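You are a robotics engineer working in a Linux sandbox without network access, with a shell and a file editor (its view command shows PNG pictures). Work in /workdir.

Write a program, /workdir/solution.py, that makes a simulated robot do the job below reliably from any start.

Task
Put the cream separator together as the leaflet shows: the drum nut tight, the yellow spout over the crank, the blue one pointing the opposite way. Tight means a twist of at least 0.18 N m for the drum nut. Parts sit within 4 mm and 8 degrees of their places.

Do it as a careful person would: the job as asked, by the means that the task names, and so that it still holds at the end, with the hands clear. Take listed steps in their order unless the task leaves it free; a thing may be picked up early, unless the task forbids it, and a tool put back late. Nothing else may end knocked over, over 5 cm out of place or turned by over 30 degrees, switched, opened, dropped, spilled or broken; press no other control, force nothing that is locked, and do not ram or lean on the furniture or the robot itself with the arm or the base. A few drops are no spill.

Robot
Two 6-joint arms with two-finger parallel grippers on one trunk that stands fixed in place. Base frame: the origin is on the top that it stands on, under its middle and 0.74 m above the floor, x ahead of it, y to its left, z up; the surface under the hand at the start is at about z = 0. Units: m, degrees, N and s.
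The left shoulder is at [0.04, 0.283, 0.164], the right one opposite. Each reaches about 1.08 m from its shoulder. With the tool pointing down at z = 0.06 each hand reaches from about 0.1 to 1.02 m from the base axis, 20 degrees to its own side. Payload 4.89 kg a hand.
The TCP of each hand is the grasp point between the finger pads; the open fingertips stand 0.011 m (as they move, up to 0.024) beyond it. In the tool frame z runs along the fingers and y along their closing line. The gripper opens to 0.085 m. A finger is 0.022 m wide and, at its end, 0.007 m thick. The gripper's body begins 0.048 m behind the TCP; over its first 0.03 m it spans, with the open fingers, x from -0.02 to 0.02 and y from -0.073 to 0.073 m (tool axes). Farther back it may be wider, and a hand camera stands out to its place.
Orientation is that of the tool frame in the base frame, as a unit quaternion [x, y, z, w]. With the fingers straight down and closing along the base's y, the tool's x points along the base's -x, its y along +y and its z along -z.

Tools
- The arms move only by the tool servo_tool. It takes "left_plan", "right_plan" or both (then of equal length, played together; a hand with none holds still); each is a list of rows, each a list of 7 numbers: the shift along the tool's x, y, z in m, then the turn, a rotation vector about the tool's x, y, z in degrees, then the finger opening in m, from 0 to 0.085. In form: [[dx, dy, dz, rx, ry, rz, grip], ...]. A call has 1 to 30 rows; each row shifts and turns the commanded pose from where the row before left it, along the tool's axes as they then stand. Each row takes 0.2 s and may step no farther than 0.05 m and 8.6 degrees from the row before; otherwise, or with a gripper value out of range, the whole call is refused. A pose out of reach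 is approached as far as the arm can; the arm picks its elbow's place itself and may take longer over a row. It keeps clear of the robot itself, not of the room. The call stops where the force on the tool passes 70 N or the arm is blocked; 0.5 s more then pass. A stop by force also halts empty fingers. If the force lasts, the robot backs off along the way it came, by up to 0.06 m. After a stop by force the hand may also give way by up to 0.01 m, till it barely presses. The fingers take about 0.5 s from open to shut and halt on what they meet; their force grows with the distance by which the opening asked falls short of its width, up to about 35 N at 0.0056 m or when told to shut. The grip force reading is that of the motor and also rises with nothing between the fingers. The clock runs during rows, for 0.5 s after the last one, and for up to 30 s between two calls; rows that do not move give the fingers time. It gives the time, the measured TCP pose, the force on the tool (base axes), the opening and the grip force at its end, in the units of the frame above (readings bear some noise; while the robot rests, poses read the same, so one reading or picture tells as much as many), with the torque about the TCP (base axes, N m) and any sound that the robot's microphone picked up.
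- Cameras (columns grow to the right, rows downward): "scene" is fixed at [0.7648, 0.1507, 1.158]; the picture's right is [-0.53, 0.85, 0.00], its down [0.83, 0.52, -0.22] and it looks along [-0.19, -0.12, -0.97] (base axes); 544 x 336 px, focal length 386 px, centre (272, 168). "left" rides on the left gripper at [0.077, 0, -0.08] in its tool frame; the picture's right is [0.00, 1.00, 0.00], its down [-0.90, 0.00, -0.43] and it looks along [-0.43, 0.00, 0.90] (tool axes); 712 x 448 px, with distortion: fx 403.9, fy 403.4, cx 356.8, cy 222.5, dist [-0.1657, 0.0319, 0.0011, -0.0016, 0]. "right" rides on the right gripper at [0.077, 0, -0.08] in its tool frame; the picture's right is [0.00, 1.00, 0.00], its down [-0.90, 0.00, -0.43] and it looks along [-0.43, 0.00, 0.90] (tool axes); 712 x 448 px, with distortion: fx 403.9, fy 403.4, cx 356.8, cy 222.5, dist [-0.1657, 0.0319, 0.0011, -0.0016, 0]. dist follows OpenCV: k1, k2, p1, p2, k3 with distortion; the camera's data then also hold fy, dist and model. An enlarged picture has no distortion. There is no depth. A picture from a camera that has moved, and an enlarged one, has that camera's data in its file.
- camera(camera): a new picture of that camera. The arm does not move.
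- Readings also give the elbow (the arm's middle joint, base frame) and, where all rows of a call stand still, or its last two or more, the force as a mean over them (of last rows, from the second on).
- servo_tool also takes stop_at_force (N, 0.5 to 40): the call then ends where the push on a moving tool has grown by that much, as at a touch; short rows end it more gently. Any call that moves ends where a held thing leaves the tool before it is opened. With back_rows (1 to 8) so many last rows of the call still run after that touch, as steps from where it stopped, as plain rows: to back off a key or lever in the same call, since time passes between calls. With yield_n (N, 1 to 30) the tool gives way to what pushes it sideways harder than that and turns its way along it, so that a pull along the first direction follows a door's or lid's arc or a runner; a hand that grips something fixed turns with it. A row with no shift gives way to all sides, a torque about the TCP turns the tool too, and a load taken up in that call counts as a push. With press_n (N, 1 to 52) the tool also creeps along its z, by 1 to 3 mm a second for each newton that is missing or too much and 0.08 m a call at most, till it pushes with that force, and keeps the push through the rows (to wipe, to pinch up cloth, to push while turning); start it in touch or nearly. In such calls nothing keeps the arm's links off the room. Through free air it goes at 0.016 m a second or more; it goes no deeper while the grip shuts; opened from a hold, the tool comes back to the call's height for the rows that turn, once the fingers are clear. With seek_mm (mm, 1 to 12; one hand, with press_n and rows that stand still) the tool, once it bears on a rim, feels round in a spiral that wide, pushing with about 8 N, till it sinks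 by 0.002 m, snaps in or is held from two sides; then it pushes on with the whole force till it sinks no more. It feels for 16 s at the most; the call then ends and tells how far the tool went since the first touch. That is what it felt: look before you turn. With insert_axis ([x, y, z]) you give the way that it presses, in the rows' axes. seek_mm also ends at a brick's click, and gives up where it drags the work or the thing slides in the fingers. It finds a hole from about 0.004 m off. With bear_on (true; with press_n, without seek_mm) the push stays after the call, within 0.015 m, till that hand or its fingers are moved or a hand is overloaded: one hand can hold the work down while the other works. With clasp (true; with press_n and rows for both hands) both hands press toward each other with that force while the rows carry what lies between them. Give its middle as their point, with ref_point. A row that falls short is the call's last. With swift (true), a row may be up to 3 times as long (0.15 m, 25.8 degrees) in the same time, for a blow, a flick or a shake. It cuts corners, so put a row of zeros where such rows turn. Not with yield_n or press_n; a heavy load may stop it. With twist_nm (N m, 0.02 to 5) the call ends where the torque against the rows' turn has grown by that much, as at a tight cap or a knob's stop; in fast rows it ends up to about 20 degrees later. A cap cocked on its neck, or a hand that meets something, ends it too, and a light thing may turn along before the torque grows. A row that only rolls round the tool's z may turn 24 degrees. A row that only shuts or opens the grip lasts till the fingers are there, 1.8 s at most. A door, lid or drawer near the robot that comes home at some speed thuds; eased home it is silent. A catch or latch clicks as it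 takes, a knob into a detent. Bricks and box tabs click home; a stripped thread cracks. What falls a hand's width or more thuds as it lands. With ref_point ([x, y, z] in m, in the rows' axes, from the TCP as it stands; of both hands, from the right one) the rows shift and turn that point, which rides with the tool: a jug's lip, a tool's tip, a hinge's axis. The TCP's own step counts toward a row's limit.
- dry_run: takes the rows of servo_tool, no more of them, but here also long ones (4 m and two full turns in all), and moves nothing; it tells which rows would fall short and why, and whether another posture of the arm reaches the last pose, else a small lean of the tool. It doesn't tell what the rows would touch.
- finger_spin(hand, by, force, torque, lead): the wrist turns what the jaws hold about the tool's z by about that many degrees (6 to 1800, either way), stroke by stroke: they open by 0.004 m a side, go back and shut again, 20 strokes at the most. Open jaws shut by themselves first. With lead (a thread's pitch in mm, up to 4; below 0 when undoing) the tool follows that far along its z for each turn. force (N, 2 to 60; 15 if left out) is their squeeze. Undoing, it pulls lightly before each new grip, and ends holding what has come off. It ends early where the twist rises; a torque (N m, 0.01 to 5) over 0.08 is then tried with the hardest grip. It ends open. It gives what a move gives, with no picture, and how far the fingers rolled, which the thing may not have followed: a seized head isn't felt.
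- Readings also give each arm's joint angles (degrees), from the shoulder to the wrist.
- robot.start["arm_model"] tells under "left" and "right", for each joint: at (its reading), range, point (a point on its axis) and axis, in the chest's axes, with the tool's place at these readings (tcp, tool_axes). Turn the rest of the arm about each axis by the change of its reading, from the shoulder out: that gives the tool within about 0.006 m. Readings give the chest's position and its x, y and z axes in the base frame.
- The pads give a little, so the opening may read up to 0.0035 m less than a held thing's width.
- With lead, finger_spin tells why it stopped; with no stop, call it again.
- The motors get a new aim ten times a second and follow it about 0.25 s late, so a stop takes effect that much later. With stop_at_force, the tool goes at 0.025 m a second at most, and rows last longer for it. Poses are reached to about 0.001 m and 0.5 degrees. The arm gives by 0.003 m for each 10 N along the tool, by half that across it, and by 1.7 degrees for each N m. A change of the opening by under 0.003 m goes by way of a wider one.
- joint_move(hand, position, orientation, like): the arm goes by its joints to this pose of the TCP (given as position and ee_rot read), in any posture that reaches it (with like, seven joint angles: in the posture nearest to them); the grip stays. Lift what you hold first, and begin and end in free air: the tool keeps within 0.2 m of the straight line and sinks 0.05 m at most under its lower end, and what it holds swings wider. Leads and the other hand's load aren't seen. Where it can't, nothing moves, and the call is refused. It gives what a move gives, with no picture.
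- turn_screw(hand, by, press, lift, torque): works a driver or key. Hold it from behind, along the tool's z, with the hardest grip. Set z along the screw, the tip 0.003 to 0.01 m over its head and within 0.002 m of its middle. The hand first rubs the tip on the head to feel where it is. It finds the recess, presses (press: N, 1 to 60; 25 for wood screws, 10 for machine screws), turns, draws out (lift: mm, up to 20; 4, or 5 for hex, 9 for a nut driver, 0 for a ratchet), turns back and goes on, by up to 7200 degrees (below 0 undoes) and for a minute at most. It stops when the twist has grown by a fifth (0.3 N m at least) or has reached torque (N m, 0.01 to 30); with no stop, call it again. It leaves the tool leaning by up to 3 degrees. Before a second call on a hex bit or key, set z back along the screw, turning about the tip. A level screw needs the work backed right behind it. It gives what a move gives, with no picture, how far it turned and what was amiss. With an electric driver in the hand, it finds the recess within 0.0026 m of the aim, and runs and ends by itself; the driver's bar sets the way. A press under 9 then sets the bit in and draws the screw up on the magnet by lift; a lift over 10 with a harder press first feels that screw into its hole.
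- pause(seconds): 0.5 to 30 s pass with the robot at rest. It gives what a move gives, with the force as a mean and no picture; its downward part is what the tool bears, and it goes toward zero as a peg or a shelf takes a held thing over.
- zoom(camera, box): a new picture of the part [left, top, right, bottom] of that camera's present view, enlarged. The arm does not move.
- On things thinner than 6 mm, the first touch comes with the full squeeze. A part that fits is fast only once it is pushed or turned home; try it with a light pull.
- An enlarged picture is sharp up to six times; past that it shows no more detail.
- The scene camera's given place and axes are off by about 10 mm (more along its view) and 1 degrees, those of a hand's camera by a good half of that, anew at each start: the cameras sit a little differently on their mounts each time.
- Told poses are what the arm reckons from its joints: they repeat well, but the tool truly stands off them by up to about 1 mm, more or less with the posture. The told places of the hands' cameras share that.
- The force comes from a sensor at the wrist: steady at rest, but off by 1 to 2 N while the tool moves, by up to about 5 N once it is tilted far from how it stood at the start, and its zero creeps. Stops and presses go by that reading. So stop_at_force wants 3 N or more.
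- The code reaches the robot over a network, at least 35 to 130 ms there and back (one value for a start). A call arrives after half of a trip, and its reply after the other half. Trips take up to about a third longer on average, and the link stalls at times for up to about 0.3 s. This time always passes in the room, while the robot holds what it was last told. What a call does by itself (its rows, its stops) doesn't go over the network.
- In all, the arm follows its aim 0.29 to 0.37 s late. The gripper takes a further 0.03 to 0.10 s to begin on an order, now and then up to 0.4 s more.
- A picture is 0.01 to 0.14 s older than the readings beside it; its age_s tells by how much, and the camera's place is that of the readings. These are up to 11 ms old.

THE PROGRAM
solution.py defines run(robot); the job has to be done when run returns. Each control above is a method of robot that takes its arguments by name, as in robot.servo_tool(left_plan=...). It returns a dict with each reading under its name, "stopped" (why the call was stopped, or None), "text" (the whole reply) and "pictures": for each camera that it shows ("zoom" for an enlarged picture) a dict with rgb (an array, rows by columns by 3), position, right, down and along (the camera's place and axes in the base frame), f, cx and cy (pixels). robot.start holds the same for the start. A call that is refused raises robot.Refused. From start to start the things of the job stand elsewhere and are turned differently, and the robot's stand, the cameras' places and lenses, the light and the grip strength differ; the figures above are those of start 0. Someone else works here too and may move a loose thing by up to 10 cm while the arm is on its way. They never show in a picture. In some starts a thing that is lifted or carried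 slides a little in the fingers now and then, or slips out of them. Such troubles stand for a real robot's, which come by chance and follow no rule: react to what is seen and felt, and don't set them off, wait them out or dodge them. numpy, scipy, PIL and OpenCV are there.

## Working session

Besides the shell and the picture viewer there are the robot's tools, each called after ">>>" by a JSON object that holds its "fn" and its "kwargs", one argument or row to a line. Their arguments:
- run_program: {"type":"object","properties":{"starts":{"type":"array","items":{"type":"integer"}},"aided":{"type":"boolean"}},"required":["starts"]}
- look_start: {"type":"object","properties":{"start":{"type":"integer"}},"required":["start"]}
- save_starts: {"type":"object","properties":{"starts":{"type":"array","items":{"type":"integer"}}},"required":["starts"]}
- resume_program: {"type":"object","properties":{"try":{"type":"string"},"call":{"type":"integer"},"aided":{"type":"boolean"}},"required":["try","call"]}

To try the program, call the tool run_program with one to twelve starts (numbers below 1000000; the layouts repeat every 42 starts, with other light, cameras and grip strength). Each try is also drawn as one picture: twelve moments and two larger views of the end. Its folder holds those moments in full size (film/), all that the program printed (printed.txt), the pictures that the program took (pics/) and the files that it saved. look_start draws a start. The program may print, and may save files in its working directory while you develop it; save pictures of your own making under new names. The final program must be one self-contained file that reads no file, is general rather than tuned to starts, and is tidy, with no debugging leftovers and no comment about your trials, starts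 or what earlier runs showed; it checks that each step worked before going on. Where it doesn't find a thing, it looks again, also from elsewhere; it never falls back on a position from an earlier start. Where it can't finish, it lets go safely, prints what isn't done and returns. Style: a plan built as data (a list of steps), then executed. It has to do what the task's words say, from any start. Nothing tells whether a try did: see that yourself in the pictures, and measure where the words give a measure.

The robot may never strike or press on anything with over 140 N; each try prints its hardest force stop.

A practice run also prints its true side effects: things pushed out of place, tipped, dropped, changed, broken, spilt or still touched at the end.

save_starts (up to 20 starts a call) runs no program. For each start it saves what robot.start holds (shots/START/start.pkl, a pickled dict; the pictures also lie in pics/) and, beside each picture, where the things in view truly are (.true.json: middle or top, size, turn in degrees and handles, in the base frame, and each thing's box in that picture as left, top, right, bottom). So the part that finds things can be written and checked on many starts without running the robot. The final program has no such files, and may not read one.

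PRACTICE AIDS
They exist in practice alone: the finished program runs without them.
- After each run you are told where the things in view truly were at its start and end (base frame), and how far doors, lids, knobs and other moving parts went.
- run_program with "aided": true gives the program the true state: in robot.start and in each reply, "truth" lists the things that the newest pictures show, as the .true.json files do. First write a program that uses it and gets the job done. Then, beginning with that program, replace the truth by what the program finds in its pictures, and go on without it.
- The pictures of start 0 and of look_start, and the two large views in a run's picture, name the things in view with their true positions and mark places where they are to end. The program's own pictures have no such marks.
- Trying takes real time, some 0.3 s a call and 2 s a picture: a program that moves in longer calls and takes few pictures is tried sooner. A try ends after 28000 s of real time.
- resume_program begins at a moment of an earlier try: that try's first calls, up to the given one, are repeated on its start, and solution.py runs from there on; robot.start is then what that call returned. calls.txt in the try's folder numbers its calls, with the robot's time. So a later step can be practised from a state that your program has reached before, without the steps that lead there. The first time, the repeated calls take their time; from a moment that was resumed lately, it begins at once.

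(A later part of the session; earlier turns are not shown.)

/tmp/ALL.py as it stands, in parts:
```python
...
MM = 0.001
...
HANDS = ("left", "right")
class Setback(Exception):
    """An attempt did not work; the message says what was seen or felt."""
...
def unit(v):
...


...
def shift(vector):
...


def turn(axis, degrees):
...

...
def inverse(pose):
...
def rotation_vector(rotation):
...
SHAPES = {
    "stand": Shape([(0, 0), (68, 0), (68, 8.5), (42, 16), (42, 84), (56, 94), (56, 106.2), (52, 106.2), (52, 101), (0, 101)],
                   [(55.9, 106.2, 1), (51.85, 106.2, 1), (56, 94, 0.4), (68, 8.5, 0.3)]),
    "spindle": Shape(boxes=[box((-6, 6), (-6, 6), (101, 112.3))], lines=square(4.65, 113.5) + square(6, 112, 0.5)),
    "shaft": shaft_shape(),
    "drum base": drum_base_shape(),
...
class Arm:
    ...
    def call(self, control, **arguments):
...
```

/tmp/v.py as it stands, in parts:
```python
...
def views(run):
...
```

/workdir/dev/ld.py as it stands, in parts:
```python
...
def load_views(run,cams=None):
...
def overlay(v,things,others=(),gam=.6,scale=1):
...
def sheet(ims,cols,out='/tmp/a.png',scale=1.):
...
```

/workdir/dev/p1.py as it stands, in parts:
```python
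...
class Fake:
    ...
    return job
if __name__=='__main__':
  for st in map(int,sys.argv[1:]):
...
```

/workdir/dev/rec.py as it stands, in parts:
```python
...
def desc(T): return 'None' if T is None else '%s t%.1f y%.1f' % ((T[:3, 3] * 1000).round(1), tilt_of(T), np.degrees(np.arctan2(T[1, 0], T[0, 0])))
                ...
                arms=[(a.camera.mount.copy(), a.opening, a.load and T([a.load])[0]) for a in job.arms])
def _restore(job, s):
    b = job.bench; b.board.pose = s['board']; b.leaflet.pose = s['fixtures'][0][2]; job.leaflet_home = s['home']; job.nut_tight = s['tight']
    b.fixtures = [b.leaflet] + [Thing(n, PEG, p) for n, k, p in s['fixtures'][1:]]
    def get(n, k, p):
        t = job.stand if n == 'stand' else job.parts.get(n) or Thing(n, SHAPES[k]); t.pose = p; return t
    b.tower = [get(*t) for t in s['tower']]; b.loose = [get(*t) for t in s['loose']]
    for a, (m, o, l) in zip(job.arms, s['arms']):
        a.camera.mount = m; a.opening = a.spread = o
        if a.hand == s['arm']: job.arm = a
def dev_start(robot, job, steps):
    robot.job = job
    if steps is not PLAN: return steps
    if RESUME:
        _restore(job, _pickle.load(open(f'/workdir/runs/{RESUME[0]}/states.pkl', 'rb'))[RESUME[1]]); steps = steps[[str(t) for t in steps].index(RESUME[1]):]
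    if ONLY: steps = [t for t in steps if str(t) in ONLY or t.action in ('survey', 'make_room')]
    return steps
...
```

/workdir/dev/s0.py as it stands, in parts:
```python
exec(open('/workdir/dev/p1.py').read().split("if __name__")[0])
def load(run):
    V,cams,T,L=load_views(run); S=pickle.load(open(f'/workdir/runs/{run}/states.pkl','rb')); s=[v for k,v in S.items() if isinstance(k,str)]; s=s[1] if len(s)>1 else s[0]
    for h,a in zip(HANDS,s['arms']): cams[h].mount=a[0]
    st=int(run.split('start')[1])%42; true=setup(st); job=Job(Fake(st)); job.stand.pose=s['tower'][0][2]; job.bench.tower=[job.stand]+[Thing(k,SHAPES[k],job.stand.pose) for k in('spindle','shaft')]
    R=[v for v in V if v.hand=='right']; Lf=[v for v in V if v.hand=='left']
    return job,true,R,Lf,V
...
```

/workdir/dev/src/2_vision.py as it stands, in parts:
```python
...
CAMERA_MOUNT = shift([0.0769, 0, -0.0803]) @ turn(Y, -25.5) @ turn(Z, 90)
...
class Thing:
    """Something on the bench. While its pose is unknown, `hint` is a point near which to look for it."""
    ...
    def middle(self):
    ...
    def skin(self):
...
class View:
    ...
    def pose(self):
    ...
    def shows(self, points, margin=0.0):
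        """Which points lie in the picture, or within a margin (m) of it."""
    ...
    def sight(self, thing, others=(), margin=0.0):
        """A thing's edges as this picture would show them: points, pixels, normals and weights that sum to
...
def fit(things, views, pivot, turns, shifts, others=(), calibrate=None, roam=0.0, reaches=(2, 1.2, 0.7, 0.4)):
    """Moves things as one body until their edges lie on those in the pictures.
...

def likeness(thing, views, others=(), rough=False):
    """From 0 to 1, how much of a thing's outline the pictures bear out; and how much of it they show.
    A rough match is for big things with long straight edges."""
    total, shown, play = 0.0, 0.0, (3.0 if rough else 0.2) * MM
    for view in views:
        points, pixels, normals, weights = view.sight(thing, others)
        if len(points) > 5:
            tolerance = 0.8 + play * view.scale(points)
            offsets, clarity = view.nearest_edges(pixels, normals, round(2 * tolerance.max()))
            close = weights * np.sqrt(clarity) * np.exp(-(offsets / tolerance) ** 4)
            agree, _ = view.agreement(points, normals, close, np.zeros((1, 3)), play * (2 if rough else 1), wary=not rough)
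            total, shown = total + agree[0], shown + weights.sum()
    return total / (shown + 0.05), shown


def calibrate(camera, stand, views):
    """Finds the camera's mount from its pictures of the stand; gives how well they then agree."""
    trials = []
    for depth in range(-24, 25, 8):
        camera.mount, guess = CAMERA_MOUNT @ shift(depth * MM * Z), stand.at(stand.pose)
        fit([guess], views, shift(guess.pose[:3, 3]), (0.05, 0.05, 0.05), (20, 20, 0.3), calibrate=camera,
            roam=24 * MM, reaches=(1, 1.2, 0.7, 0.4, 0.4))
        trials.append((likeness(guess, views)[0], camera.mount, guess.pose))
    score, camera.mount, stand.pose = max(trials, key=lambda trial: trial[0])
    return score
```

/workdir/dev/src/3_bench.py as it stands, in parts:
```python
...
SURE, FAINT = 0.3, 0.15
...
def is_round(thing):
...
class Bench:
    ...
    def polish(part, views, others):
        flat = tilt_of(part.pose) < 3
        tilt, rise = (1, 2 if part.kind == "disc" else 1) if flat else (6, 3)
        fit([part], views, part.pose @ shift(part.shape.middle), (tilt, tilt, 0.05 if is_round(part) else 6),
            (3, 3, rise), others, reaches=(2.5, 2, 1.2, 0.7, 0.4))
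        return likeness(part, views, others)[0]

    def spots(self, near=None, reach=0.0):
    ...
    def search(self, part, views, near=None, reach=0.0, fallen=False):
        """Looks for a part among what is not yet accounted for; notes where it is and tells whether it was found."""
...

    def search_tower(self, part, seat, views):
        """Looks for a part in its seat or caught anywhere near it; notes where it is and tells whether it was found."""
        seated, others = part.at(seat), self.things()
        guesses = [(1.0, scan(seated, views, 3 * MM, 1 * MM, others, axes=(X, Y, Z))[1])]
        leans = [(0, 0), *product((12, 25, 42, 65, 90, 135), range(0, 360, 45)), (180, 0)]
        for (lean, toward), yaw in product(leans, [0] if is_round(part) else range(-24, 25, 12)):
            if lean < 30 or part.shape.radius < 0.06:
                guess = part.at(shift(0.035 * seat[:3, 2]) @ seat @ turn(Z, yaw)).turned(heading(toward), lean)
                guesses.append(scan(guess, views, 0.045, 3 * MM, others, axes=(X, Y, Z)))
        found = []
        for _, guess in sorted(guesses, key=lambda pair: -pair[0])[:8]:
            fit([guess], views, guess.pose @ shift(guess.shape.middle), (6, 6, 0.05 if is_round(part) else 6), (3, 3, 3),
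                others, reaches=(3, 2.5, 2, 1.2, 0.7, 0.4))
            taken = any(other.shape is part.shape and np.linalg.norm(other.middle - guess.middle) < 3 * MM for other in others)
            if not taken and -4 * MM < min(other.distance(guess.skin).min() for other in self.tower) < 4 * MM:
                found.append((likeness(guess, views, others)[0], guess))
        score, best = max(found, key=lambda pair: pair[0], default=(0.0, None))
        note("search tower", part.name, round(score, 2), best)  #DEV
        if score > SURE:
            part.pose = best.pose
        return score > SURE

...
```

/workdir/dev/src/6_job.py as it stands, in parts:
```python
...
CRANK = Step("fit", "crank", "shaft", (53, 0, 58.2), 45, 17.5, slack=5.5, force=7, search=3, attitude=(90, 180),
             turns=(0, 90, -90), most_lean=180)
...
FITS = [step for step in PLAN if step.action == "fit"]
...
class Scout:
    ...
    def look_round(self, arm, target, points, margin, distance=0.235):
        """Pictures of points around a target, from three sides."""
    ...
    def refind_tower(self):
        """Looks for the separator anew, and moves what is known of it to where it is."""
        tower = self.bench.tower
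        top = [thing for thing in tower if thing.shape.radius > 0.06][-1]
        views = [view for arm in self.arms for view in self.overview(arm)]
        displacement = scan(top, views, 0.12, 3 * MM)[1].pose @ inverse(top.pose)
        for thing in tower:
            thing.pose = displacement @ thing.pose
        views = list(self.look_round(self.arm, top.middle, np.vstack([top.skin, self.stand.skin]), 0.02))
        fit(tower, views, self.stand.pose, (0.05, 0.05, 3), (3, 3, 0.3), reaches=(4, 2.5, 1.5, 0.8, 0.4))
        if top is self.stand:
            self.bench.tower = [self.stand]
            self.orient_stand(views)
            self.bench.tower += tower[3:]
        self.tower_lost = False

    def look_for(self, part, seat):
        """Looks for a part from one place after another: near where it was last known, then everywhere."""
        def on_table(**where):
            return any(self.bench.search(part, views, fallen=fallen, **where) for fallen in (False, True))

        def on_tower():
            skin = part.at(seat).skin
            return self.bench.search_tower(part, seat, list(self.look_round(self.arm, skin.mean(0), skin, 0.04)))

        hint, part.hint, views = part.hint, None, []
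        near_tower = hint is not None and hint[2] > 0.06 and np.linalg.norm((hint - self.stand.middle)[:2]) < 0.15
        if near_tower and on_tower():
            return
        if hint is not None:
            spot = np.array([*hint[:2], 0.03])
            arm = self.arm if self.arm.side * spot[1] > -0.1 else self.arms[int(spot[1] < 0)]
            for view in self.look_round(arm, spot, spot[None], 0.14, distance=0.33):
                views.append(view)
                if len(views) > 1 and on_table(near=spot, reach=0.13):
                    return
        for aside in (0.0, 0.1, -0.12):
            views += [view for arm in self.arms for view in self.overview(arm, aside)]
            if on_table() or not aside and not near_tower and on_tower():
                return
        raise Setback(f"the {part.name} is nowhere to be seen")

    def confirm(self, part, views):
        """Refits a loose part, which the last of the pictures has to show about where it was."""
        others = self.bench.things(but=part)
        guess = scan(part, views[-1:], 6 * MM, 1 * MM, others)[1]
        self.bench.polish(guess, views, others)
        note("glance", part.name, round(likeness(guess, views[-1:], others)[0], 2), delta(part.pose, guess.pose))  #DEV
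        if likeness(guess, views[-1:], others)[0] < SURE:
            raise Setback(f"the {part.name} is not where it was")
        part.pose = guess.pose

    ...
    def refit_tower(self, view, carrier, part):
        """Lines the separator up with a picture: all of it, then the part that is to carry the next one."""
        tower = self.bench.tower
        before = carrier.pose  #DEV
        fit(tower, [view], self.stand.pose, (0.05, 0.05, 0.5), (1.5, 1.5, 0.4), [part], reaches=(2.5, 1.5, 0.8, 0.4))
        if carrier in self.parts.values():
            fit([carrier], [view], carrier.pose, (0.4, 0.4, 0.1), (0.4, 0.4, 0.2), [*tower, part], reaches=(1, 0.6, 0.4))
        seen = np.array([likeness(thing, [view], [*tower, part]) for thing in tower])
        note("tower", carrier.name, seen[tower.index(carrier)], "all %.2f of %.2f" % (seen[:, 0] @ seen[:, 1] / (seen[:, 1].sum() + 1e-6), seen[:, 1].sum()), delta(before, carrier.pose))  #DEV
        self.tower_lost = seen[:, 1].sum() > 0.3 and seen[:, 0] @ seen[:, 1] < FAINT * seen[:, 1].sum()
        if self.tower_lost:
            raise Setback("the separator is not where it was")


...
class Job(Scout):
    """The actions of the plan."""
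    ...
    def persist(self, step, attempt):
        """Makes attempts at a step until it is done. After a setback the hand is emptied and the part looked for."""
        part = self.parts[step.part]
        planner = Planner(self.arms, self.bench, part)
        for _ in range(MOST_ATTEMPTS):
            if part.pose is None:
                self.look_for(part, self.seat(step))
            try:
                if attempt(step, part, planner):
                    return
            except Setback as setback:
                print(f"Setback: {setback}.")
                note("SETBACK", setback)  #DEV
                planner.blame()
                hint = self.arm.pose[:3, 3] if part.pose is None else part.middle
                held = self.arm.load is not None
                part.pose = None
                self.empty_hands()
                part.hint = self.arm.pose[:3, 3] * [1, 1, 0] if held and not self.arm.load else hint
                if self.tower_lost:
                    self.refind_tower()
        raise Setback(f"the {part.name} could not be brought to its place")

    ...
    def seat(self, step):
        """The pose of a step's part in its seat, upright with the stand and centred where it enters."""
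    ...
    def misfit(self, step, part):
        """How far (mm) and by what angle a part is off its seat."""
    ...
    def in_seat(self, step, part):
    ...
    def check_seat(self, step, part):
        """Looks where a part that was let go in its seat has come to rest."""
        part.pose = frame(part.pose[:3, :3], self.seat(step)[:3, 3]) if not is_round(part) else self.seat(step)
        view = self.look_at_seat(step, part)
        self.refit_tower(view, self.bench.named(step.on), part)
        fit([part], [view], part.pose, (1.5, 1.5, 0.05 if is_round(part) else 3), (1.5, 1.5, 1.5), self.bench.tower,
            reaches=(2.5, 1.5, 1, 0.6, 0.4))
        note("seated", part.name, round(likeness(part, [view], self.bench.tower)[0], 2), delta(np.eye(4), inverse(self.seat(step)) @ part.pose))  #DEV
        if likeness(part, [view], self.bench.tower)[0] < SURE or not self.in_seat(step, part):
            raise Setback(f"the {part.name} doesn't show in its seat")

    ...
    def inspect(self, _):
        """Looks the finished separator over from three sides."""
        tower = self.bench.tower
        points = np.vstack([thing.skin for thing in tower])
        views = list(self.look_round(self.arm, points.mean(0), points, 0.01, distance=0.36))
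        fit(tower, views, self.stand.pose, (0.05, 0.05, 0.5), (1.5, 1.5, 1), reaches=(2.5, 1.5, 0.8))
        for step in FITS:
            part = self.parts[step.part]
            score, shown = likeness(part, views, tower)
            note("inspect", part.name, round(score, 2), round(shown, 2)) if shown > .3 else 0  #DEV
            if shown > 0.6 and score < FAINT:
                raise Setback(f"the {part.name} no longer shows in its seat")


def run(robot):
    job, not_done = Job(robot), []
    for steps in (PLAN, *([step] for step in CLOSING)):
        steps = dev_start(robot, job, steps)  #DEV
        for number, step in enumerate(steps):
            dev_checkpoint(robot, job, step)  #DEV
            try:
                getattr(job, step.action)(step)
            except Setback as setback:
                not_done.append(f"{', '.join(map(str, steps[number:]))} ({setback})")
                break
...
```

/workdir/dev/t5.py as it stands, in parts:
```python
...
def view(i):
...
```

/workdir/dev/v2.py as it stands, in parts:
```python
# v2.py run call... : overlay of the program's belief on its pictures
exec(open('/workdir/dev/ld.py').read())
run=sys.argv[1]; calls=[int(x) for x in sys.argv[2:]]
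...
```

```bash
cd /workdir; sed -n '18,$p' runs/015_start0/notes.txt | grep -v "TEXT" | cut -c1-130 | sed 's/  */ /g' | awk '/STEP fit disc 2/{s=1} /STEP fit hood/{s=0} !s'
```

```text
 29 56s search crank False 0.48 crank [610.2 -80.3 23.3] t88.7 y89.3
 29 56s search nut False 0.4 nut [ 547.2 -484.8 -0.5] t0.4 y0.0
 29 56s ==== STEP make room
 38 106s leaflet [326.4 2.8 0.2] t0.0 y0.2 [0.19 0.22 0.22 0.23 0.24 0.24 0.26 0.32 0.5 0.51]
 38 106s ==== STEP fit drum base
 38 106s move drum base True left 0.37 d [ 0. 0. -1.] to [495. -58.6 113.5] t0.0 y-40.6
 41 116s glance drum base 0.63 d[-1. -0.5 -0.3] r[-0. 0.8 0. ]
 44 122s glance drum base 0.6 d[ 0.1 -0.2 0.1] r[0. 0.2 0. ]
 46 125s gripped drum base 14.1
 49 132s load drum base [0.55] d[-0. 1.6 0.2] r[-0.7 -0.7 -0. ]
 49 132s tower stand [0.68 0.74] all 0.43 of 1.71 d[-0.1 0.1 -0.2] r[-0. -0. -0.1]
 52 138s push drum base True out 11.8 [0.3, -0.2, -1.3]
 55 144s push drum base True out 12.2 [0.1, 0.2, -2.0]
 58 150s push drum base True out 12.7 [0.1, 0.5, -1.9]
 61 156s push drum base True out 12.9 [1.1, 0.2, -1.5]
 64 161s push drum base True out 12.7 [0.1, 0.5, -1.8]
 67 167s push drum base True out 11.8 [0.4, 0.1, -1.6]
 70 173s push drum base True out 11.2 [0.7, -0.3, -1.4]
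 73 179s push drum base True out 11.2 [0.6, 0.4, -1.6]
 76 186s push drum base True out 0.2 [-0.1, 0.6, -1.9]
 79 190s tower stand [0.81 0.97] all 0.67 of 1.58 d[ 0. -0.1 0.2] r[ 0. -0. 0.1]
 79 190s seated drum base 0.63 d[-0.1 -0.3 -0.4] r[ 0.2 -0.2 -0.1]
 79 190s ==== STEP fit disc 1
 79 190s move disc 1 True left 0.36 d [ 0. 0. -1.] to [495.4 -59. 139.6] t0.1 y-40.5
 81 194s glance disc 1 0.78 d[-0.5 -0.1 0.3] r[-0.3 0.3 0. ]
 84 200s glance disc 1 0.71 d[ 0.1 -0. -0.2] r[-0. -0.1 -0. ]
 85 202s gripped disc 1 48.0
 88 209s load disc 1 [0.51 0.24] d[ 0.1 0.7 -0.7] r[-2.2 -0.1 -0. ]
 88 209s tower drum base [0.53 0.89] all 0.59 of 1.41 d[-0.3 -0.1 0.3] r[-0.1 -0.1 -0. ]
 90 217s push disc 1 False out 2.9 [-0.3, 1.0, 1.8]
 93 220s tower drum base [0.67 0.95] all 0.72 of 1.54 d[ 0.1 -0.1 0.3] r[-0.1 0.1 0. ]
 93 220s seated disc 1 0.7 d[-0.4 0.7 0.3] r[ 0.4 0.1 -0. ]
135 313s ==== STEP fit hood
135 313s move hood True left 0.36 d [ 0. 0. -1.] to [495.2 -58.9 138.1] t0.1 y-39.7
137 317s glance hood 0.02 d[-4.9 3.1 -0.3] r[-0.4 -0.1 -0. ]
137 317s SETBACK the hood is not where it was
143 328s search hood False 0.75 hood [436.5 136.3 13.8] t0.1 y0.0
143 328s move hood True left 0.36 d [ 0. 0. -1.] to [495.2 -58.9 138.1] t0.1 y-39.7
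145 332s glance hood 0.82 d[-0.2 0.2 0.7] r[ 0. -0. -0.]
148 337s glance hood 0.75 d[-0. -0.2 0.1] r[-0. 0. 0.]
149 340s gripped hood 57.6
152 345s load hood [0.58] d[0. 0.3 0.2] r[-0. 0. 0.]
152 345s tower drum base [0.57 0.55] all 0.44 of 3.11 d[-0.1 -0.3 0. ] r[ 0. -0.3 0.1]
154 354s push hood True out 0.2 [0.0, 0.2, 0.6]
157 357s tower drum base [0.59 0.55] all 0.64 of 1.03 d[0. 0. 0.] r[-0.2 0.4 0. ]
157 357s seated hood 0.73 d[-0.2 0.1 0.3] r[-0. -0.1 -0. ]
157 357s ==== STEP fit nut
157 357s move nut True right 0.79 d [ 0. 0. -1.] to [495.3 -59. 194.2] t0.2 y30.4
160 367s glance nut 0.41 d[ 0.4 -0.1 -0.2] r[-0.8 -0.8 -0. ]
163 373s glance nut 0.46 d[-0.2 0.8 1.6] r[0.6 0.4 0. ]
165 376s gripped nut 27.9
168 384s load nut [0.5 0.45] d[0.1 0.2 0. ] r[ 0.9 -0.3 -0. ]
168 384s tower drum base [0.47 0.21] all 0.65 of 1.15 d[ 0. -0.3 0.2] r[-0.3 0. 0. ]
170 388s push nut False out 10.9 [-0.8, -0.2, 2.9]
171 455s spin 1060.0 [495.2 -58.8 214. ]
172 520s spin 900.0 [495.7 -59.6 210.1]
173 555s call finger_spin the twist at the wrist rose to the torque asked for [0.0, 0.0, 0.9]
173 555s spin 213.0 [495.3 -59.1 208.9]
176 559s tower drum base [0.73 0.22] all 0.68 of 0.89 d[0.1 0.2 0.4] r[ 0.1 -0.1 0. ]
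176 559s seated nut 0.56 d[0.1 0.5 0.9] r[-0.6 -0. -0. ]
176 559s ==== STEP fit blue spout
176 559s move blue spout True right 0.59 d [ 0. 0. -1.] to [495.2 -58.6 114.7] t0.2 y-89.5
178 564s glance blue spout 0.74 d[0.3 0.2 0.3] r[-0.4 -0.2 -0.2]
181 570s glance blue spout 0.71 d[-0. -0.1 0.5] r[-0.5 -0. 0. ]
183 573s gripped blue spout 21.9
186 580s load blue spout [0.67] d[ 0.1 0.2 -0.1] r[0.3 0.1 0.1]
186 580s tower stand [0.74 0.72] all 0.52 of 2.45 d[ 0.2 0.5 -0.3] r[0. 0. 0.1]
188 587s push blue spout True out 1.0 [-0.3, 0.1, 1.1]
191 591s tower stand [0. 0.] all 0.56 of 1.63 d[ 0.5 -0.4 0.1] r[ 0. -0. 0.1]
191 591s seated blue spout 0.65 d[-0.2 0.4 -0.1] r[ 0.1 0.1 -0. ]
191 591s ==== STEP lay ready crank
191 591s move crank False left 5.55 d [-0. -1. -0.] to [538.8 277.3 24.5] t88.7 y-30.7
194 611s glance crank 0.51 d[-0.1 0.6 -0.1] r[ 1.9 0.5 -0.5]
197 616s glance crank 0.26 d[0.2 0.1 0.3] r[-0.4 -1.1 -0.1]
197 616s SETBACK the crank is not where it was
203 629s search crank False 0.66 crank [ 508.6 -243.8 23.4] t89.8 y-104.2
203 629s ==== STEP fit yellow spout
203 629s move yellow spout True right 0.38 d [ 0. 0. -1.] to [496.4 -58.4 146.6] t0.2 y90.6
206 647s glance yellow spout 0.66 d[0.3 0.5 0.1] r[ 0.2 -0.4 0.9]
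209 653s glance yellow spout 0.65 d[-0.1 -0.1 0.3] r[-0.3 0.2 1.1]
211 656s gripped yellow spout 21.9
215 668s load yellow spout [0.6] d[-0.1 0.4 -0.1] r[ 0.1 0.1 -0. ]
215 668s tower blue spout [0.42 0.48] all 0.35 of 2.16 d[-0.5 -0.7 0.3] r[ 0.1 0.1 -0. ]
217 674s push yellow spout True out -0.4 [-0.1, -0.5, 1.4]
220 678s tower blue spout [0.45 0.23] all 0.48 of 1.77 d[ 0.1 -0.2 0.5] r[ 0. -0.1 0.1]
220 678s seated yellow spout 0.67 d[-0.3 0.1 -1.2] r[-0.1 -0.1 -0.3]
220 678s ==== STEP fit chamber
220 678s move chamber True right 0.07 d [ 0. 0. -1.] to [495.9 -59.8 178.5] t0.2 y30.6
222 684s glance chamber 0.75 d[-0. 0.3 0.3] r[-0.2 -0. -0. ]
225 689s glance chamber 0.66 d[-0.2 -0.1 -0. ] r[-0.1 0. -0. ]
226 691s gripped chamber 45.6
229 698s load chamber [0.65] d[0.2 0.3 0.1] r[ 0.1 0.1 -0. ]
229 698s tower yellow spout [0.5 0.13] all 0.46 of 0.65 d[-0.1 0.4 -0. ] r[-0.1 0.1 0.2]
231 704s push chamber True out 0.4 [-0.4, -0.2, 1.1]
234 708s tower yellow spout [0.53 0.21] all 0.47 of 0.71 d[ 0.1 -0.2 0.2] r[-0. 0.2 -0.2]
234 708s seated chamber 0.71 d[ 0. -0.3 -0.2] r[-0.4 0.2 0.2]
234 708s ==== STEP fit float
234 708s move float True right 0.07 d [ 0. 0. -1.] to [496.1 -59.3 206. ] t0.2 y30.6
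236 714s glance float 0.78 d[-0.5 0.6 1.1] r[-0.7 -0. 0. ]
239 719s glance float 0.67 d[-0.2 0.1 0.5] r[-0.1 0.5 0. ]
241 722s gripped float 14.1
244 730s load float [0.62] d[ 0.2 -0. 0.3] r[0.2 0.5 0. ]
244 730s tower chamber [0.67 0.81] all 0.58 of 1.50 d[ 0. -0.1 0.2] r[-0. 0. 0.]
246 736s push float False out 2.9 [0.1, 0.3, 0.1]
249 740s tower chamber [0.66 0.82] all 0.58 of 1.54 d[0. 0.1 0.1] r[-0. -0. 0.]
249 740s seated float 0.57 d[ 0.4 -0.2 -0.7] r[ 0.9 0.6 -0. ]
249 740s ==== STEP fit bowl
249 740s move bowl True left 0.07 d [ 0. 0. -1.] to [496.1 -59.3 229.1] t0.2 y-19.3
252 748s glance bowl 0.7 d[ 0.3 -0.6 -0.1] r[ 0.6 -0.2 -0. ]
255 753s glance bowl 0.61 d[0.1 0.1 0. ] r[ 0. -0. -0.]
256 755s gripped bowl 4.8
259 762s load bowl [0.57] d[ 0.4 0.8 -1.6] r[-0.3 0.4 0. ]
259 762s tower chamber [0.49 0.16] all 0.29 of 1.55 d[-0.1 -0.1 -0.1] r[ 0.1 -0. -0.1]
261 767s push bowl True out 2.4 [-0.1, 0.2, -1.4]
264 771s tower chamber [0.17 0.02] all 0.27 of 1.28 d[-0. 0.5 -0.1] r[-0. -0.1 -0.1]
264 771s seated bowl 0.71 d[-1.1 -0.6 0.1] r[-0.1 -0.1 0.1]
264 771s ==== STEP fit crank
264 771s move crank True right 4.64 d [-0. -0.87 0.5 ] to [494.8 -5.7 73.6] t90.0 y27.3
275 803s leaflet [326.1 80.8 0.1] t0.0 y0.4 [0.19 0.21 0.23 0.23 0.27 0.33 0.33 0.36 0.47 0.51]
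277 810s glance crank 0.02 d[ 7.5 -7.2 -0. ] r[ 0.3 0.3 -3.6]
277 810s SETBACK the crank is not where it was
283 822s search crank False 0.21 crank [ 293.3 -136.5 11. ] t88.5 y-26.5
283 822s search crank True 0.64 crank [ 331. -216.8 6.4] t25.6 y116.9
283 822s move crank False left 7.08 d [ 0.66 -0.38 -0.64] to [523.5 237.3 18.1] t25.6 y-60.0
286 853s glance crank 0.04 d[-3.7 -3.7 0.9] r[ 0. -0.8 -1.7]
286 853s SETBACK the crank is not where it was
292 868s search crank False 0.0 None
292 868s search crank True 0.0 None
294 876s search crank False 0.0 None
294 876s search crank True 0.0 None
308 904s search crank False 0.43 crank [609.8 -79.9 23.8] t88.9 y89.4
308 904s move crank True left 4.3 d [-0. -0.98 -0.17] to [494.8 -5.7 73.6] t90.0 y27.3
318 958s leaflet [325.8 -78.9 0.1] t0.0 y0.2 [0.15 0.19 0.22 0.22 0.31 0.33 0.37 0.37 0.5 0.51]
320 965s glance crank 0.64 d[-0.2 -0. 0.1] r[ 0.5 1.1 -0.1]
323 970s glance crank 0.65 d[ 0.1 -0. -0.4] r[ 0.2 -0.6 0. ]
324 972s gripped crank 18.3
328 983s load crank [0.52 0.47] d[-0.1 0. 0.4] r[ 0. -1.4 -0.7]
328 983s tower shaft [0.44 1. ] all 0.39 of 1.84 d[ 0.9 -0.5 -0.7] r[-0. -0. -0.5]
330 989s push crank True out 0.2 [0.1, 0.3, 2.9]
333 993s tower shaft [0. 0.] all 0.31 of 0.71 d[-1.7 -0.1 0.6] r[-0. -0. 0.8]
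333 993s seated crank 0.56 d[-0.6 2.2 0.4] r[-0.8 -2.2 -0.2]
333 993s ==== STEP inspect
340 1010s inspect blue spout 0.43 0.68
340 1010s inspect yellow spout 0.39 0.75
340 1010s inspect bowl 0.56 2.63
340 1010s inspect crank 0.21 1.34
340 1010s ==== STEP empty hands
342 1015s ==== STEP put leaflet back
352 1040s leaflet [ 306.5 -126.6 0.1] t0.0 y7.9 [0.08 0.19 0.21 0.21 0.23 0.23 0.25 0.25 0.25 0.51]
352 1040s ==== STEP stand clear
```

```bash
cd /workdir; grep -A60 "STEP fit crank" runs/015_start8/notes.txt | cut -c1-130 | sed 's/  */ /g' | head -24; grep "STEP" runs/015_start8/notes.txt | awk '{printf "%s ", $2}'; grep -h TEXT runs/015_*/notes.txt | cut -c10-200 | sort | uniq -c | sort -rn | head -5
```

```text
223 664s ==== STEP fit crank
223 664s move crank True right 4.04 d [-0. -0.94 -0.34] to [493.6 -50. 72.5] t90.3 y-1.9
234 693s leaflet [307.9 36.9 0.3] t0.0 y-0.4 [0.13 0.14 0.14 0.18 0.2 0.2 0.27 0.28 0.3 0.5 ]
236 700s glance crank 0.73 d[0.3 0.5 2.8] r[ 0.3 0.4 -0.2]
239 705s glance crank 0.79 d[-0.3 -0.6 -3.4] r[ 0.2 -1.6 0.6]
241 708s gripped crank 18.4
245 719s load crank [0.6] d[ 0.4 -0.7 -0.8] r[-0.5 1.6 -0.1]
245 719s tower shaft [0.45 1. ] all 0.38 of 2.05 d[-0. 0.2 -0.5] r[-0. 0. -0.6]
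247 725s push crank True out -1.1 [1.4, 0.1, -3.0]
250 728s tower shaft [0. 0.] all 0.35 of 0.80 d[ 0.1 3.8 -0.1] r[-0. 0. 0.6]
250 728s seated crank 0.67 d[0.4 4.5 0.4] r[-0.1 -2.5 -0.2]
250 728s SETBACK the crank doesn't show in its seat
258 746s search tower crank 0.61 crank [493.8 -49.5 73.2] t93.3 y0.7
258 746s move crank True right 3.64 d [-0.64 0. -0.77] to [493.7 -46.1 71.9] t90.3 y2.9
260 770s glance crank 0.32 d[5.8 0.4 1.6] r[ 1.5 -3.6 0.4]
263 775s glance crank 0.26 d[-1.1 -4.8 8.7] r[ 0.2 10. -0.8]
263 775s SETBACK the crank is not where it was
271 792s search tower crank 0.61 crank [493.7 -49.7 73.2] t93.3 y-2.0
271 792s move crank True right 4.34 d [-0.64 0. -0.77] to [493.7 -46.1 71.9] t90.3 y2.9
273 816s glance crank 0.31 d[6.2 2.1 0.5] r[ 3.2 -4.3 -0.1]
276 821s glance crank 0.22 d[3. 1.4 6.3] r[ 1.4 -1.9 -3.9]
276 821s SETBACK the crank is not where it was
284 838s search tower crank 0.61 crank [493.8 -49.7 73.1] t93.3 y-3.2
284 838s move crank True right 5.04 d [-0.64 0. -0.77] to [493.7 -46.1 71.9] t90.3 y2.9
0s 53s 103s 141s 171s 201s 232s 266s 300s 502s 540s 540s 574s 603s 633s 664s 1072s 1073s 1097s 
```

```bash
cd /workdir; cat > dev/v3.py <<'E'
# v3.py run:call[:next] ... : overlay of the belief (as at that call, or as at the next picture) on its pictures
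exec(open('/workdir/dev/ld.py').read())
C={}
def get(run):
    if run not in C: C[run]=load_views(run)[0],pickle.load(open(f'/workdir/runs/{run}/states.pkl','rb'))
    return C[run]
def belief(run,call,nxt=False):
    V,S=get(run); v=next(v for v in V if v.call==call); s=S[min(k for k in S if isinstance(k,int) and k>call) if nxt else call]
    m,o,l=S[call]['arms'][HANDS.index(v.hand)]; v.camera.mount=m
    th=[Thing(n,SHAPES[k],p) for n,k,p in s['tower']+s['loose'] if p is not None]
    if l: th.append(Thing(l[0],SHAPES[l[1]],v.tool@l[2]))
    return v,th
if __name__=='__main__' and sys.argv[0].endswith('v3.py'):
    ims=[]
    for a in sys.argv[1:]:
        a=a.split(':'); v,th=belief(a[0],int(a[1]),len(a)>2); ims.append(overlay(v,th))
    sheet(ims,3,scale=.66)
E
python3 dev/v3.py 015_start0:197 015_start0:201:n 015_start0:203:n 015_start0:283:n 015_start8:245 015_start8:250
```

```text
(no output)
```

View /tmp/a.png

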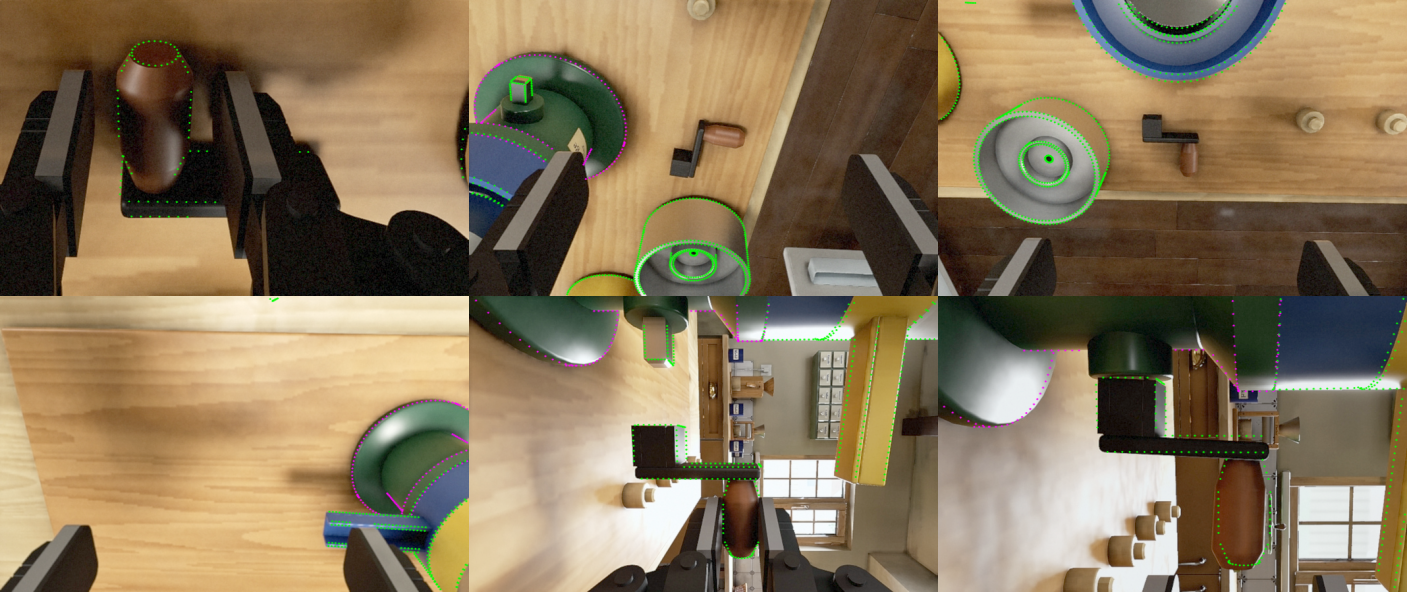

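```bash
cd /workdir; python3 - <<'E'
p='dev/src/2_vision.py'; s=open(p).read()
s=s.replace('''def likeness(thing, views, others=(), rough=False):''','''def touch_up(things, view, centre, turns, sideways, upward, others, reaches):
    """Fits things to a single picture, which can tell little about shifts along its line of sight."""
    ray = unit(centre - view.pose[:3, 3])
    pivot = shift(centre) @ turn(Z, np.degrees(np.arctan2(ray[1], ray[0])))
    fit(things, [view], pivot, turns, (sideways * max(0.1, abs(ray[2])), sideways, upward), others, reaches=reaches)


def likeness(thing, views, others=(), rough=False):''')
s=s.replace('''def calibrate(camera, stand, views):''','''def certainty(thing, views, others):
    """A thing's likeness, less if only a scrap of it shows."""
    score, shown = likeness(thing, views, others)
    return score * min(1.0, shown / 0.6)


def calibrate(camera, stand, views):''')
open(p,'w').write(s)
p='dev/src/3_bench.py'; s=open(p).read()
s=s.replace("        return likeness(part, views, others)[0]\n","        return certainty(part, views, others)\n")
s=s.replace("found.append((likeness(guess, views, others)[0], guess))","found.append((certainty(guess, views, others), guess))")
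s=s.replace('''    def search_tower(self, part, seat, views):''','''    def line_up_tower(self, views):
        """Refits the separator as a whole to pictures from several sides."""
        fit(self.tower, views, self.tower[0].pose, (0.05, 0.05, 1), (2, 2, 0.4), reaches=(4, 2.5, 1.5, 0.8, 0.4))

    def search_tower(self, part, seat, views):''')
open(p,'w').write(s)
p='dev/src/6_job.py'; s=open(p).read()
s=s.replace("        fit(tower, views, self.stand.pose, (0.05, 0.05, 3), (3, 3, 0.3), reaches=(4, 2.5, 1.5, 0.8, 0.4))\n","        self.bench.line_up_tower(views)\n")
s=s.replace('''    def look_for(self, part, seat):''','''    def look_for(self, part, seat_of):''')
s=s.replace('''            skin = part.at(seat).skin
            return self.bench.search_tower(part, seat, list(self.look_round(self.arm, skin.mean(0), skin, 0.04)))
''','''            skin = part.at(seat_of()).skin
            around = list(self.look_round(self.arm, skin.mean(0), skin, 0.04))
            self.bench.line_up_tower(around)
            return self.bench.search_tower(part, seat_of(), around)
''')
s=s.replace("self.look_for(part, self.seat(step))","self.look_for(part, lambda: self.seat(step))")
s=s.replace('''        if likeness(guess, views[-1:], others)[0] < SURE:
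            raise Setback(f"the {part.name} is not where it was")''','''        if likeness(guess, views[-1:], others)[0] < (SURE if np.linalg.norm(guess.middle - part.middle) > 1.5 * MM else FAINT):
            raise Setback(f"the {part.name} is not where it was")''')
s=s.replace('''        fit(tower, [view], self.stand.pose, (0.05, 0.05, 0.5), (1.5, 1.5, 0.4), [part], reaches=(2.5, 1.5, 0.8, 0.4))
        if carrier in self.parts.values():
            fit([carrier], [view], carrier.pose, (0.4, 0.4, 0.1), (0.4, 0.4, 0.2), [*tower, part], reaches=(1, 0.6, 0.4))
''','''        centre = np.array([*self.stand.pose[:2, 3], carrier.middle[2]])
        touch_up(tower, view, centre, (0.05, 0.05, 0.15), 1.2, 0.4, [part], (2.5, 1.5, 0.8, 0.4))
        if carrier in self.parts.values():
            touch_up([carrier], view, carrier.pose[:3, 3], (0.4, 0.4, 0.1), 0.4, 0.2, [*tower, part], (1, 0.6, 0.4))
''')
s=s.replace('''        fit([part], [view], part.pose, (1.5, 1.5, 0.05 if is_round(part) else 3), (1.5, 1.5, 1.5), self.bench.tower,
            reaches=(2.5, 1.5, 1, 0.6, 0.4))
''','''        touch_up([part], view, part.pose[:3, 3], (1.5, 1.5, 0.05 if is_round(part) else 2), 1.5, 1.5, self.bench.tower,
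                 (2.5, 1.5, 1, 0.6, 0.4))
''')
a=s.index("        fit(tower, views, self.stand.pose, (0.05, 0.05, 0.5), (1.5, 1.5, 1)"); b=s.index("def run(robot)")
s=s[:a]+'''        self.bench.line_up_tower(views)
        for step in FITS:
            part = self.parts[step.part]
            if likeness(part, views, tower)[1] > 0.6:
                fit([part], views, part.pose, (2, 2, 0.05 if is_round(part) else 2), (1.5, 1.5, 1.5), tower)
                note("inspect", part.name, np.array(likeness(part, views, tower)), np.array(self.misfit(step, part)))  #DEV
                if likeness(part, views, tower)[0] < FAINT or not self.in_seat(step, part):
                    raise Setback(f"the {part.name} no longer shows in its seat")


'''+s[b:]
open(p,'w').write(s)
E
cat > /tmp/c.py <<'E'
exec(open('/workdir/dev/v3.py').read().split("if __name__")[0]); exec(open('/workdir/dev/p1.py').read().split("if __name__")[0].replace("exec(open('/workdir/dev/ld.py').read())",""))
exec(open('/workdir/dev/rec.py').read().split("def _restore")[1].split("def dev_start")[0].join(["def _restore",""]))
def delta(A, B, tool=False): return 'd%s r%s' % (((B - A)[:3, 3] * 1000).round(1), rotation_vector(B @ inverse(A)).round(1))
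def note(*a): print(*[(x.name+' '+desc(x.pose)) if isinstance(x,Thing) else x for x in a])
def at(run,call):
    V,S=get(run); job=Job(Fake(0)); _restore(job,S[call])
    for v in V: v.camera.mount=S[call]['arms'][HANDS.index(v.hand)][0]
    return job,{v.call:v for v in V}
if __name__=='__main__':
    job,V=at('015_start0',203); job.bench.search(job.parts['crank'],[V[201],V[203]],near=np.array([.62,-.07,.03]),reach=.13)
    job,V=at('015_start0',283); job.bench.search(job.parts['crank'],[V[281],V[283]],near=np.array([.5,-.24,.03]),reach=.13,fallen=True)
    for run,c in (('015_start8',250),('015_start0',333)):
        job,V=at(run,c); job.look_at_seat=lambda *a: V[c]; job.check_seat(CRANK,job.parts['crank'])
    job,V=at('015_start0',340); job.look_round=lambda *a,**k:[V[c] for c in V if 333<c<=340]; job.inspect(0)
E
cp /tmp/c.py dev/replay.py; python3 /tmp/c.py
```

```text
search crank False 0.63 crank [610.  -79.8  23. ] tilt 89.6 yaw 89.3
search crank True 0.17 crank [ 331.  -216.8    6.4] tilt 25.6 yaw 116.9
tower shaft [0. 0.] all 0.22 of 0.78 d[ 0.1  0.2 -0.2] r[-0.   0.   0.1]
seated crank 0.68 d[0.5 0.4 0.2] r[ 0.4 -2.5 -0.1]
tower shaft [0. 0.] all 0.32 of 0.69 d[-0.1 -0.2  0.1] r[-0.  -0.   0.1]
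seated crank 0.57 d[-0.1  0.3  0.4] r[ 0.  -2.3 -0.1]
inspect blue spout [0.44 0.67] [2.33 0.97]
inspect yellow spout [0.4  0.66] [1.32 1.53]
inspect bowl [0.19 2.6 ] [6.02 3.74]Traceback (most recent call last):
  File "/tmp/c.py", line 14, in <module>
    job,V=at('015_start0',340); job.look_round=lambda *a,**k:[V[c] for c in V if 333<c<=340]; job.inspect(0)
                                                                                              ~~~~~~~~~~~^^^
  File "ALL", line 1808, in inspect
Setback: the bowl no longer shows in its seat
```

```bash
cd /workdir; sed -i 's/(0.05, 0.05, 1), (2, 2, 0.4), reaches=(4, 2.5, 1.5, 0.8, 0.4))/(0.05, 0.05, 1), (2, 2, 0.4), reaches=(2.5, 1.5, 0.8, 0.4))/' dev/src/3_bench.py; cat > /tmp/d.py <<'E'
exec(open('/workdir/dev/replay.py').read().split("if __name__=='__main__':\n    job")[0])
job,V=at('015_start0',340); vs=[V[c] for c in V if 333<c<=340]; T=job.bench.tower; print(len(vs))
show=lambda: print(desc(job.stand.pose),[(t.name,np.round(likeness(t,vs,T),2)) for t in T if likeness(t,vs,T)[1]>.3])
show(); job.bench.line_up_tower(vs); show(); sheet([overlay(v,T) for v in vs],3,scale=.66)
job.look_round=lambda *a,**k:vs; job.inspect(0)
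E
python3 /tmp/d.py
```

```text
3
[494.5 -59.3  15.4] tilt 0.1 yaw 90.9 [('stand', array([0.41, 0.86])), ('blue spout', array([0.49, 0.72])), ('yellow spout', array([0.3 , 0.79])), ('bowl', array([0.29, 2.63])), ('crank', array([0.28, 1.32]))]
[494.4 -58.4  17.9] tilt 0.1 yaw 90.8 [('stand', array([0.43, 0.82])), ('blue spout', array([0.44, 0.68])), ('yellow spout', array([0.41, 0.75])), ('bowl', array([0.58, 2.63])), ('crank', array([0.2 , 1.33]))]
inspect bowl [0.13 2.56] [10.4   4.55]Traceback (most recent call last):
  File "/tmp/d.py", line 5, in <module>
    job.look_round=lambda *a,**k:vs; job.inspect(0)
                                     ~~~~~~~~~~~^^^
  File "ALL", line 1808, in inspect
Setback: the bowl no longer shows in its seat
```

View /tmp/a.png

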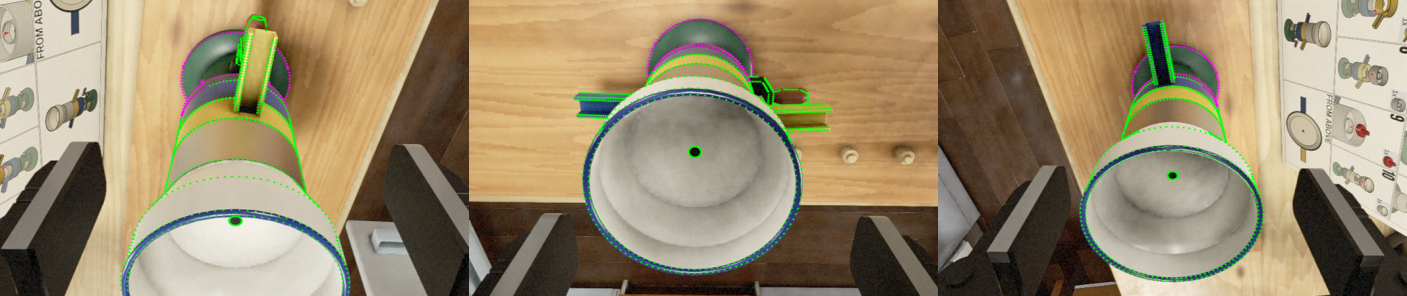

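```bash
cd /workdir; cat > /tmp/d.py <<'E'
exec(open('/workdir/dev/replay.py').read().split("if __name__=='__main__':\n    job")[0])
job,V=at('015_start0',340); vs=[V[c] for c in V if 333<c<=340]; T=job.bench.tower; b=job.parts['bowl']
for k in range(3):
    print(desc(job.stand.pose),desc(b.pose),[round(likeness(b,[v],T)[0],2) for v in vs]); job.bench.line_up_tower(vs)
job,V=at('015_start0',340); T=job.bench.tower; b=job.parts['bowl']
for k in range(3):
    fit([b],vs,b.pose,(2,2,.05),(1.5,1.5,1.5),T); print(desc(b.pose),[round(likeness(b,[v],T)[0],2) for v in vs])
for n in ('blue spout','yellow spout','crank','chamber'):
    p=job.parts[n]; p0=p.pose; fit([p],vs,p.pose,(2,2,2),(1.5,1.5,1.5),T); print(n,desc(p0),desc(p.pose),likeness(p,vs,T))
for v in vs: print(v.hand,v.focal,v.pose[:3,3])
print(delta(CAMERA_MOUNT,vs[0].camera.mount))
E
python3 /tmp/d.py
```

```text
[494.5 -59.3  15.4] tilt 0.1 yaw 90.9 [495.6 -60.5 228.5] tilt 0.1 yaw 90.9 [np.float64(0.35), np.float64(0.27), np.float64(0.25)]
[494.4 -58.4  17.9] tilt 0.1 yaw 90.8 [495.9 -59.7 230.3] tilt 0.0 yaw 90.9 [np.float64(0.5), np.float64(0.61), np.float64(0.54)]
[493.4 -58.2  21.6] tilt 0.1 yaw 90.8 [494.9 -59.6 231.8] tilt 0.1 yaw 90.9 [np.float64(0.31), np.float64(0.47), np.float64(0.3)]
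[496.5 -59.4 230.8] tilt 0.6 yaw 90.9 [np.float64(0.51), np.float64(0.51), np.float64(0.6)]
[497.5 -58.9 236.4] tilt 3.9 yaw 90.9 [np.float64(0.2), np.float64(0.14), np.float64(0.18)]
[493.9 -58.2 245.7] tilt 8.5 yaw 91.0 [np.float64(0.07), np.float64(0.11), np.float64(0.06)]
blue spout [495.1 -59.4 115.2] tilt 0.2 yaw -89.2 [495.8 -60.4 114. ] tilt 1.0 yaw -89.5 (np.float64(0.5377687031759718), np.float64(0.507073650261237))
yellow spout [495.1 -59.8 146.2] tilt 0.2 yaw 90.5 [495.  -59.1 146.4] tilt 1.5 yaw 90.2 (np.float64(0.5684821257546783), np.float64(0.5957530649967056))
crank [495.9  -5.9  72.8] tilt 92.2 yaw 95.5 [496.2  -5.8  74.1] tilt 93.9 yaw 87.4 (np.float64(0.36430768229274446), np.float64(1.2336396516445598))
chamber [495.4 -59.7 178.2] tilt 0.4 yaw 91.0 [495.1 -59.4 178.5] tilt 0.7 yaw 91.0 (np.float64(0.32049149787125947), np.float64(0.5822258783865892))
left 571.0 [0.46 0.17 0.44]
left 560.1 [ 0.36 -0.05  0.49]
left 456.6 [ 0.46 -0.24  0.46]
d[ 0.4 -2.4  2.2] r[ 0.5  0.5 -0.4]
```

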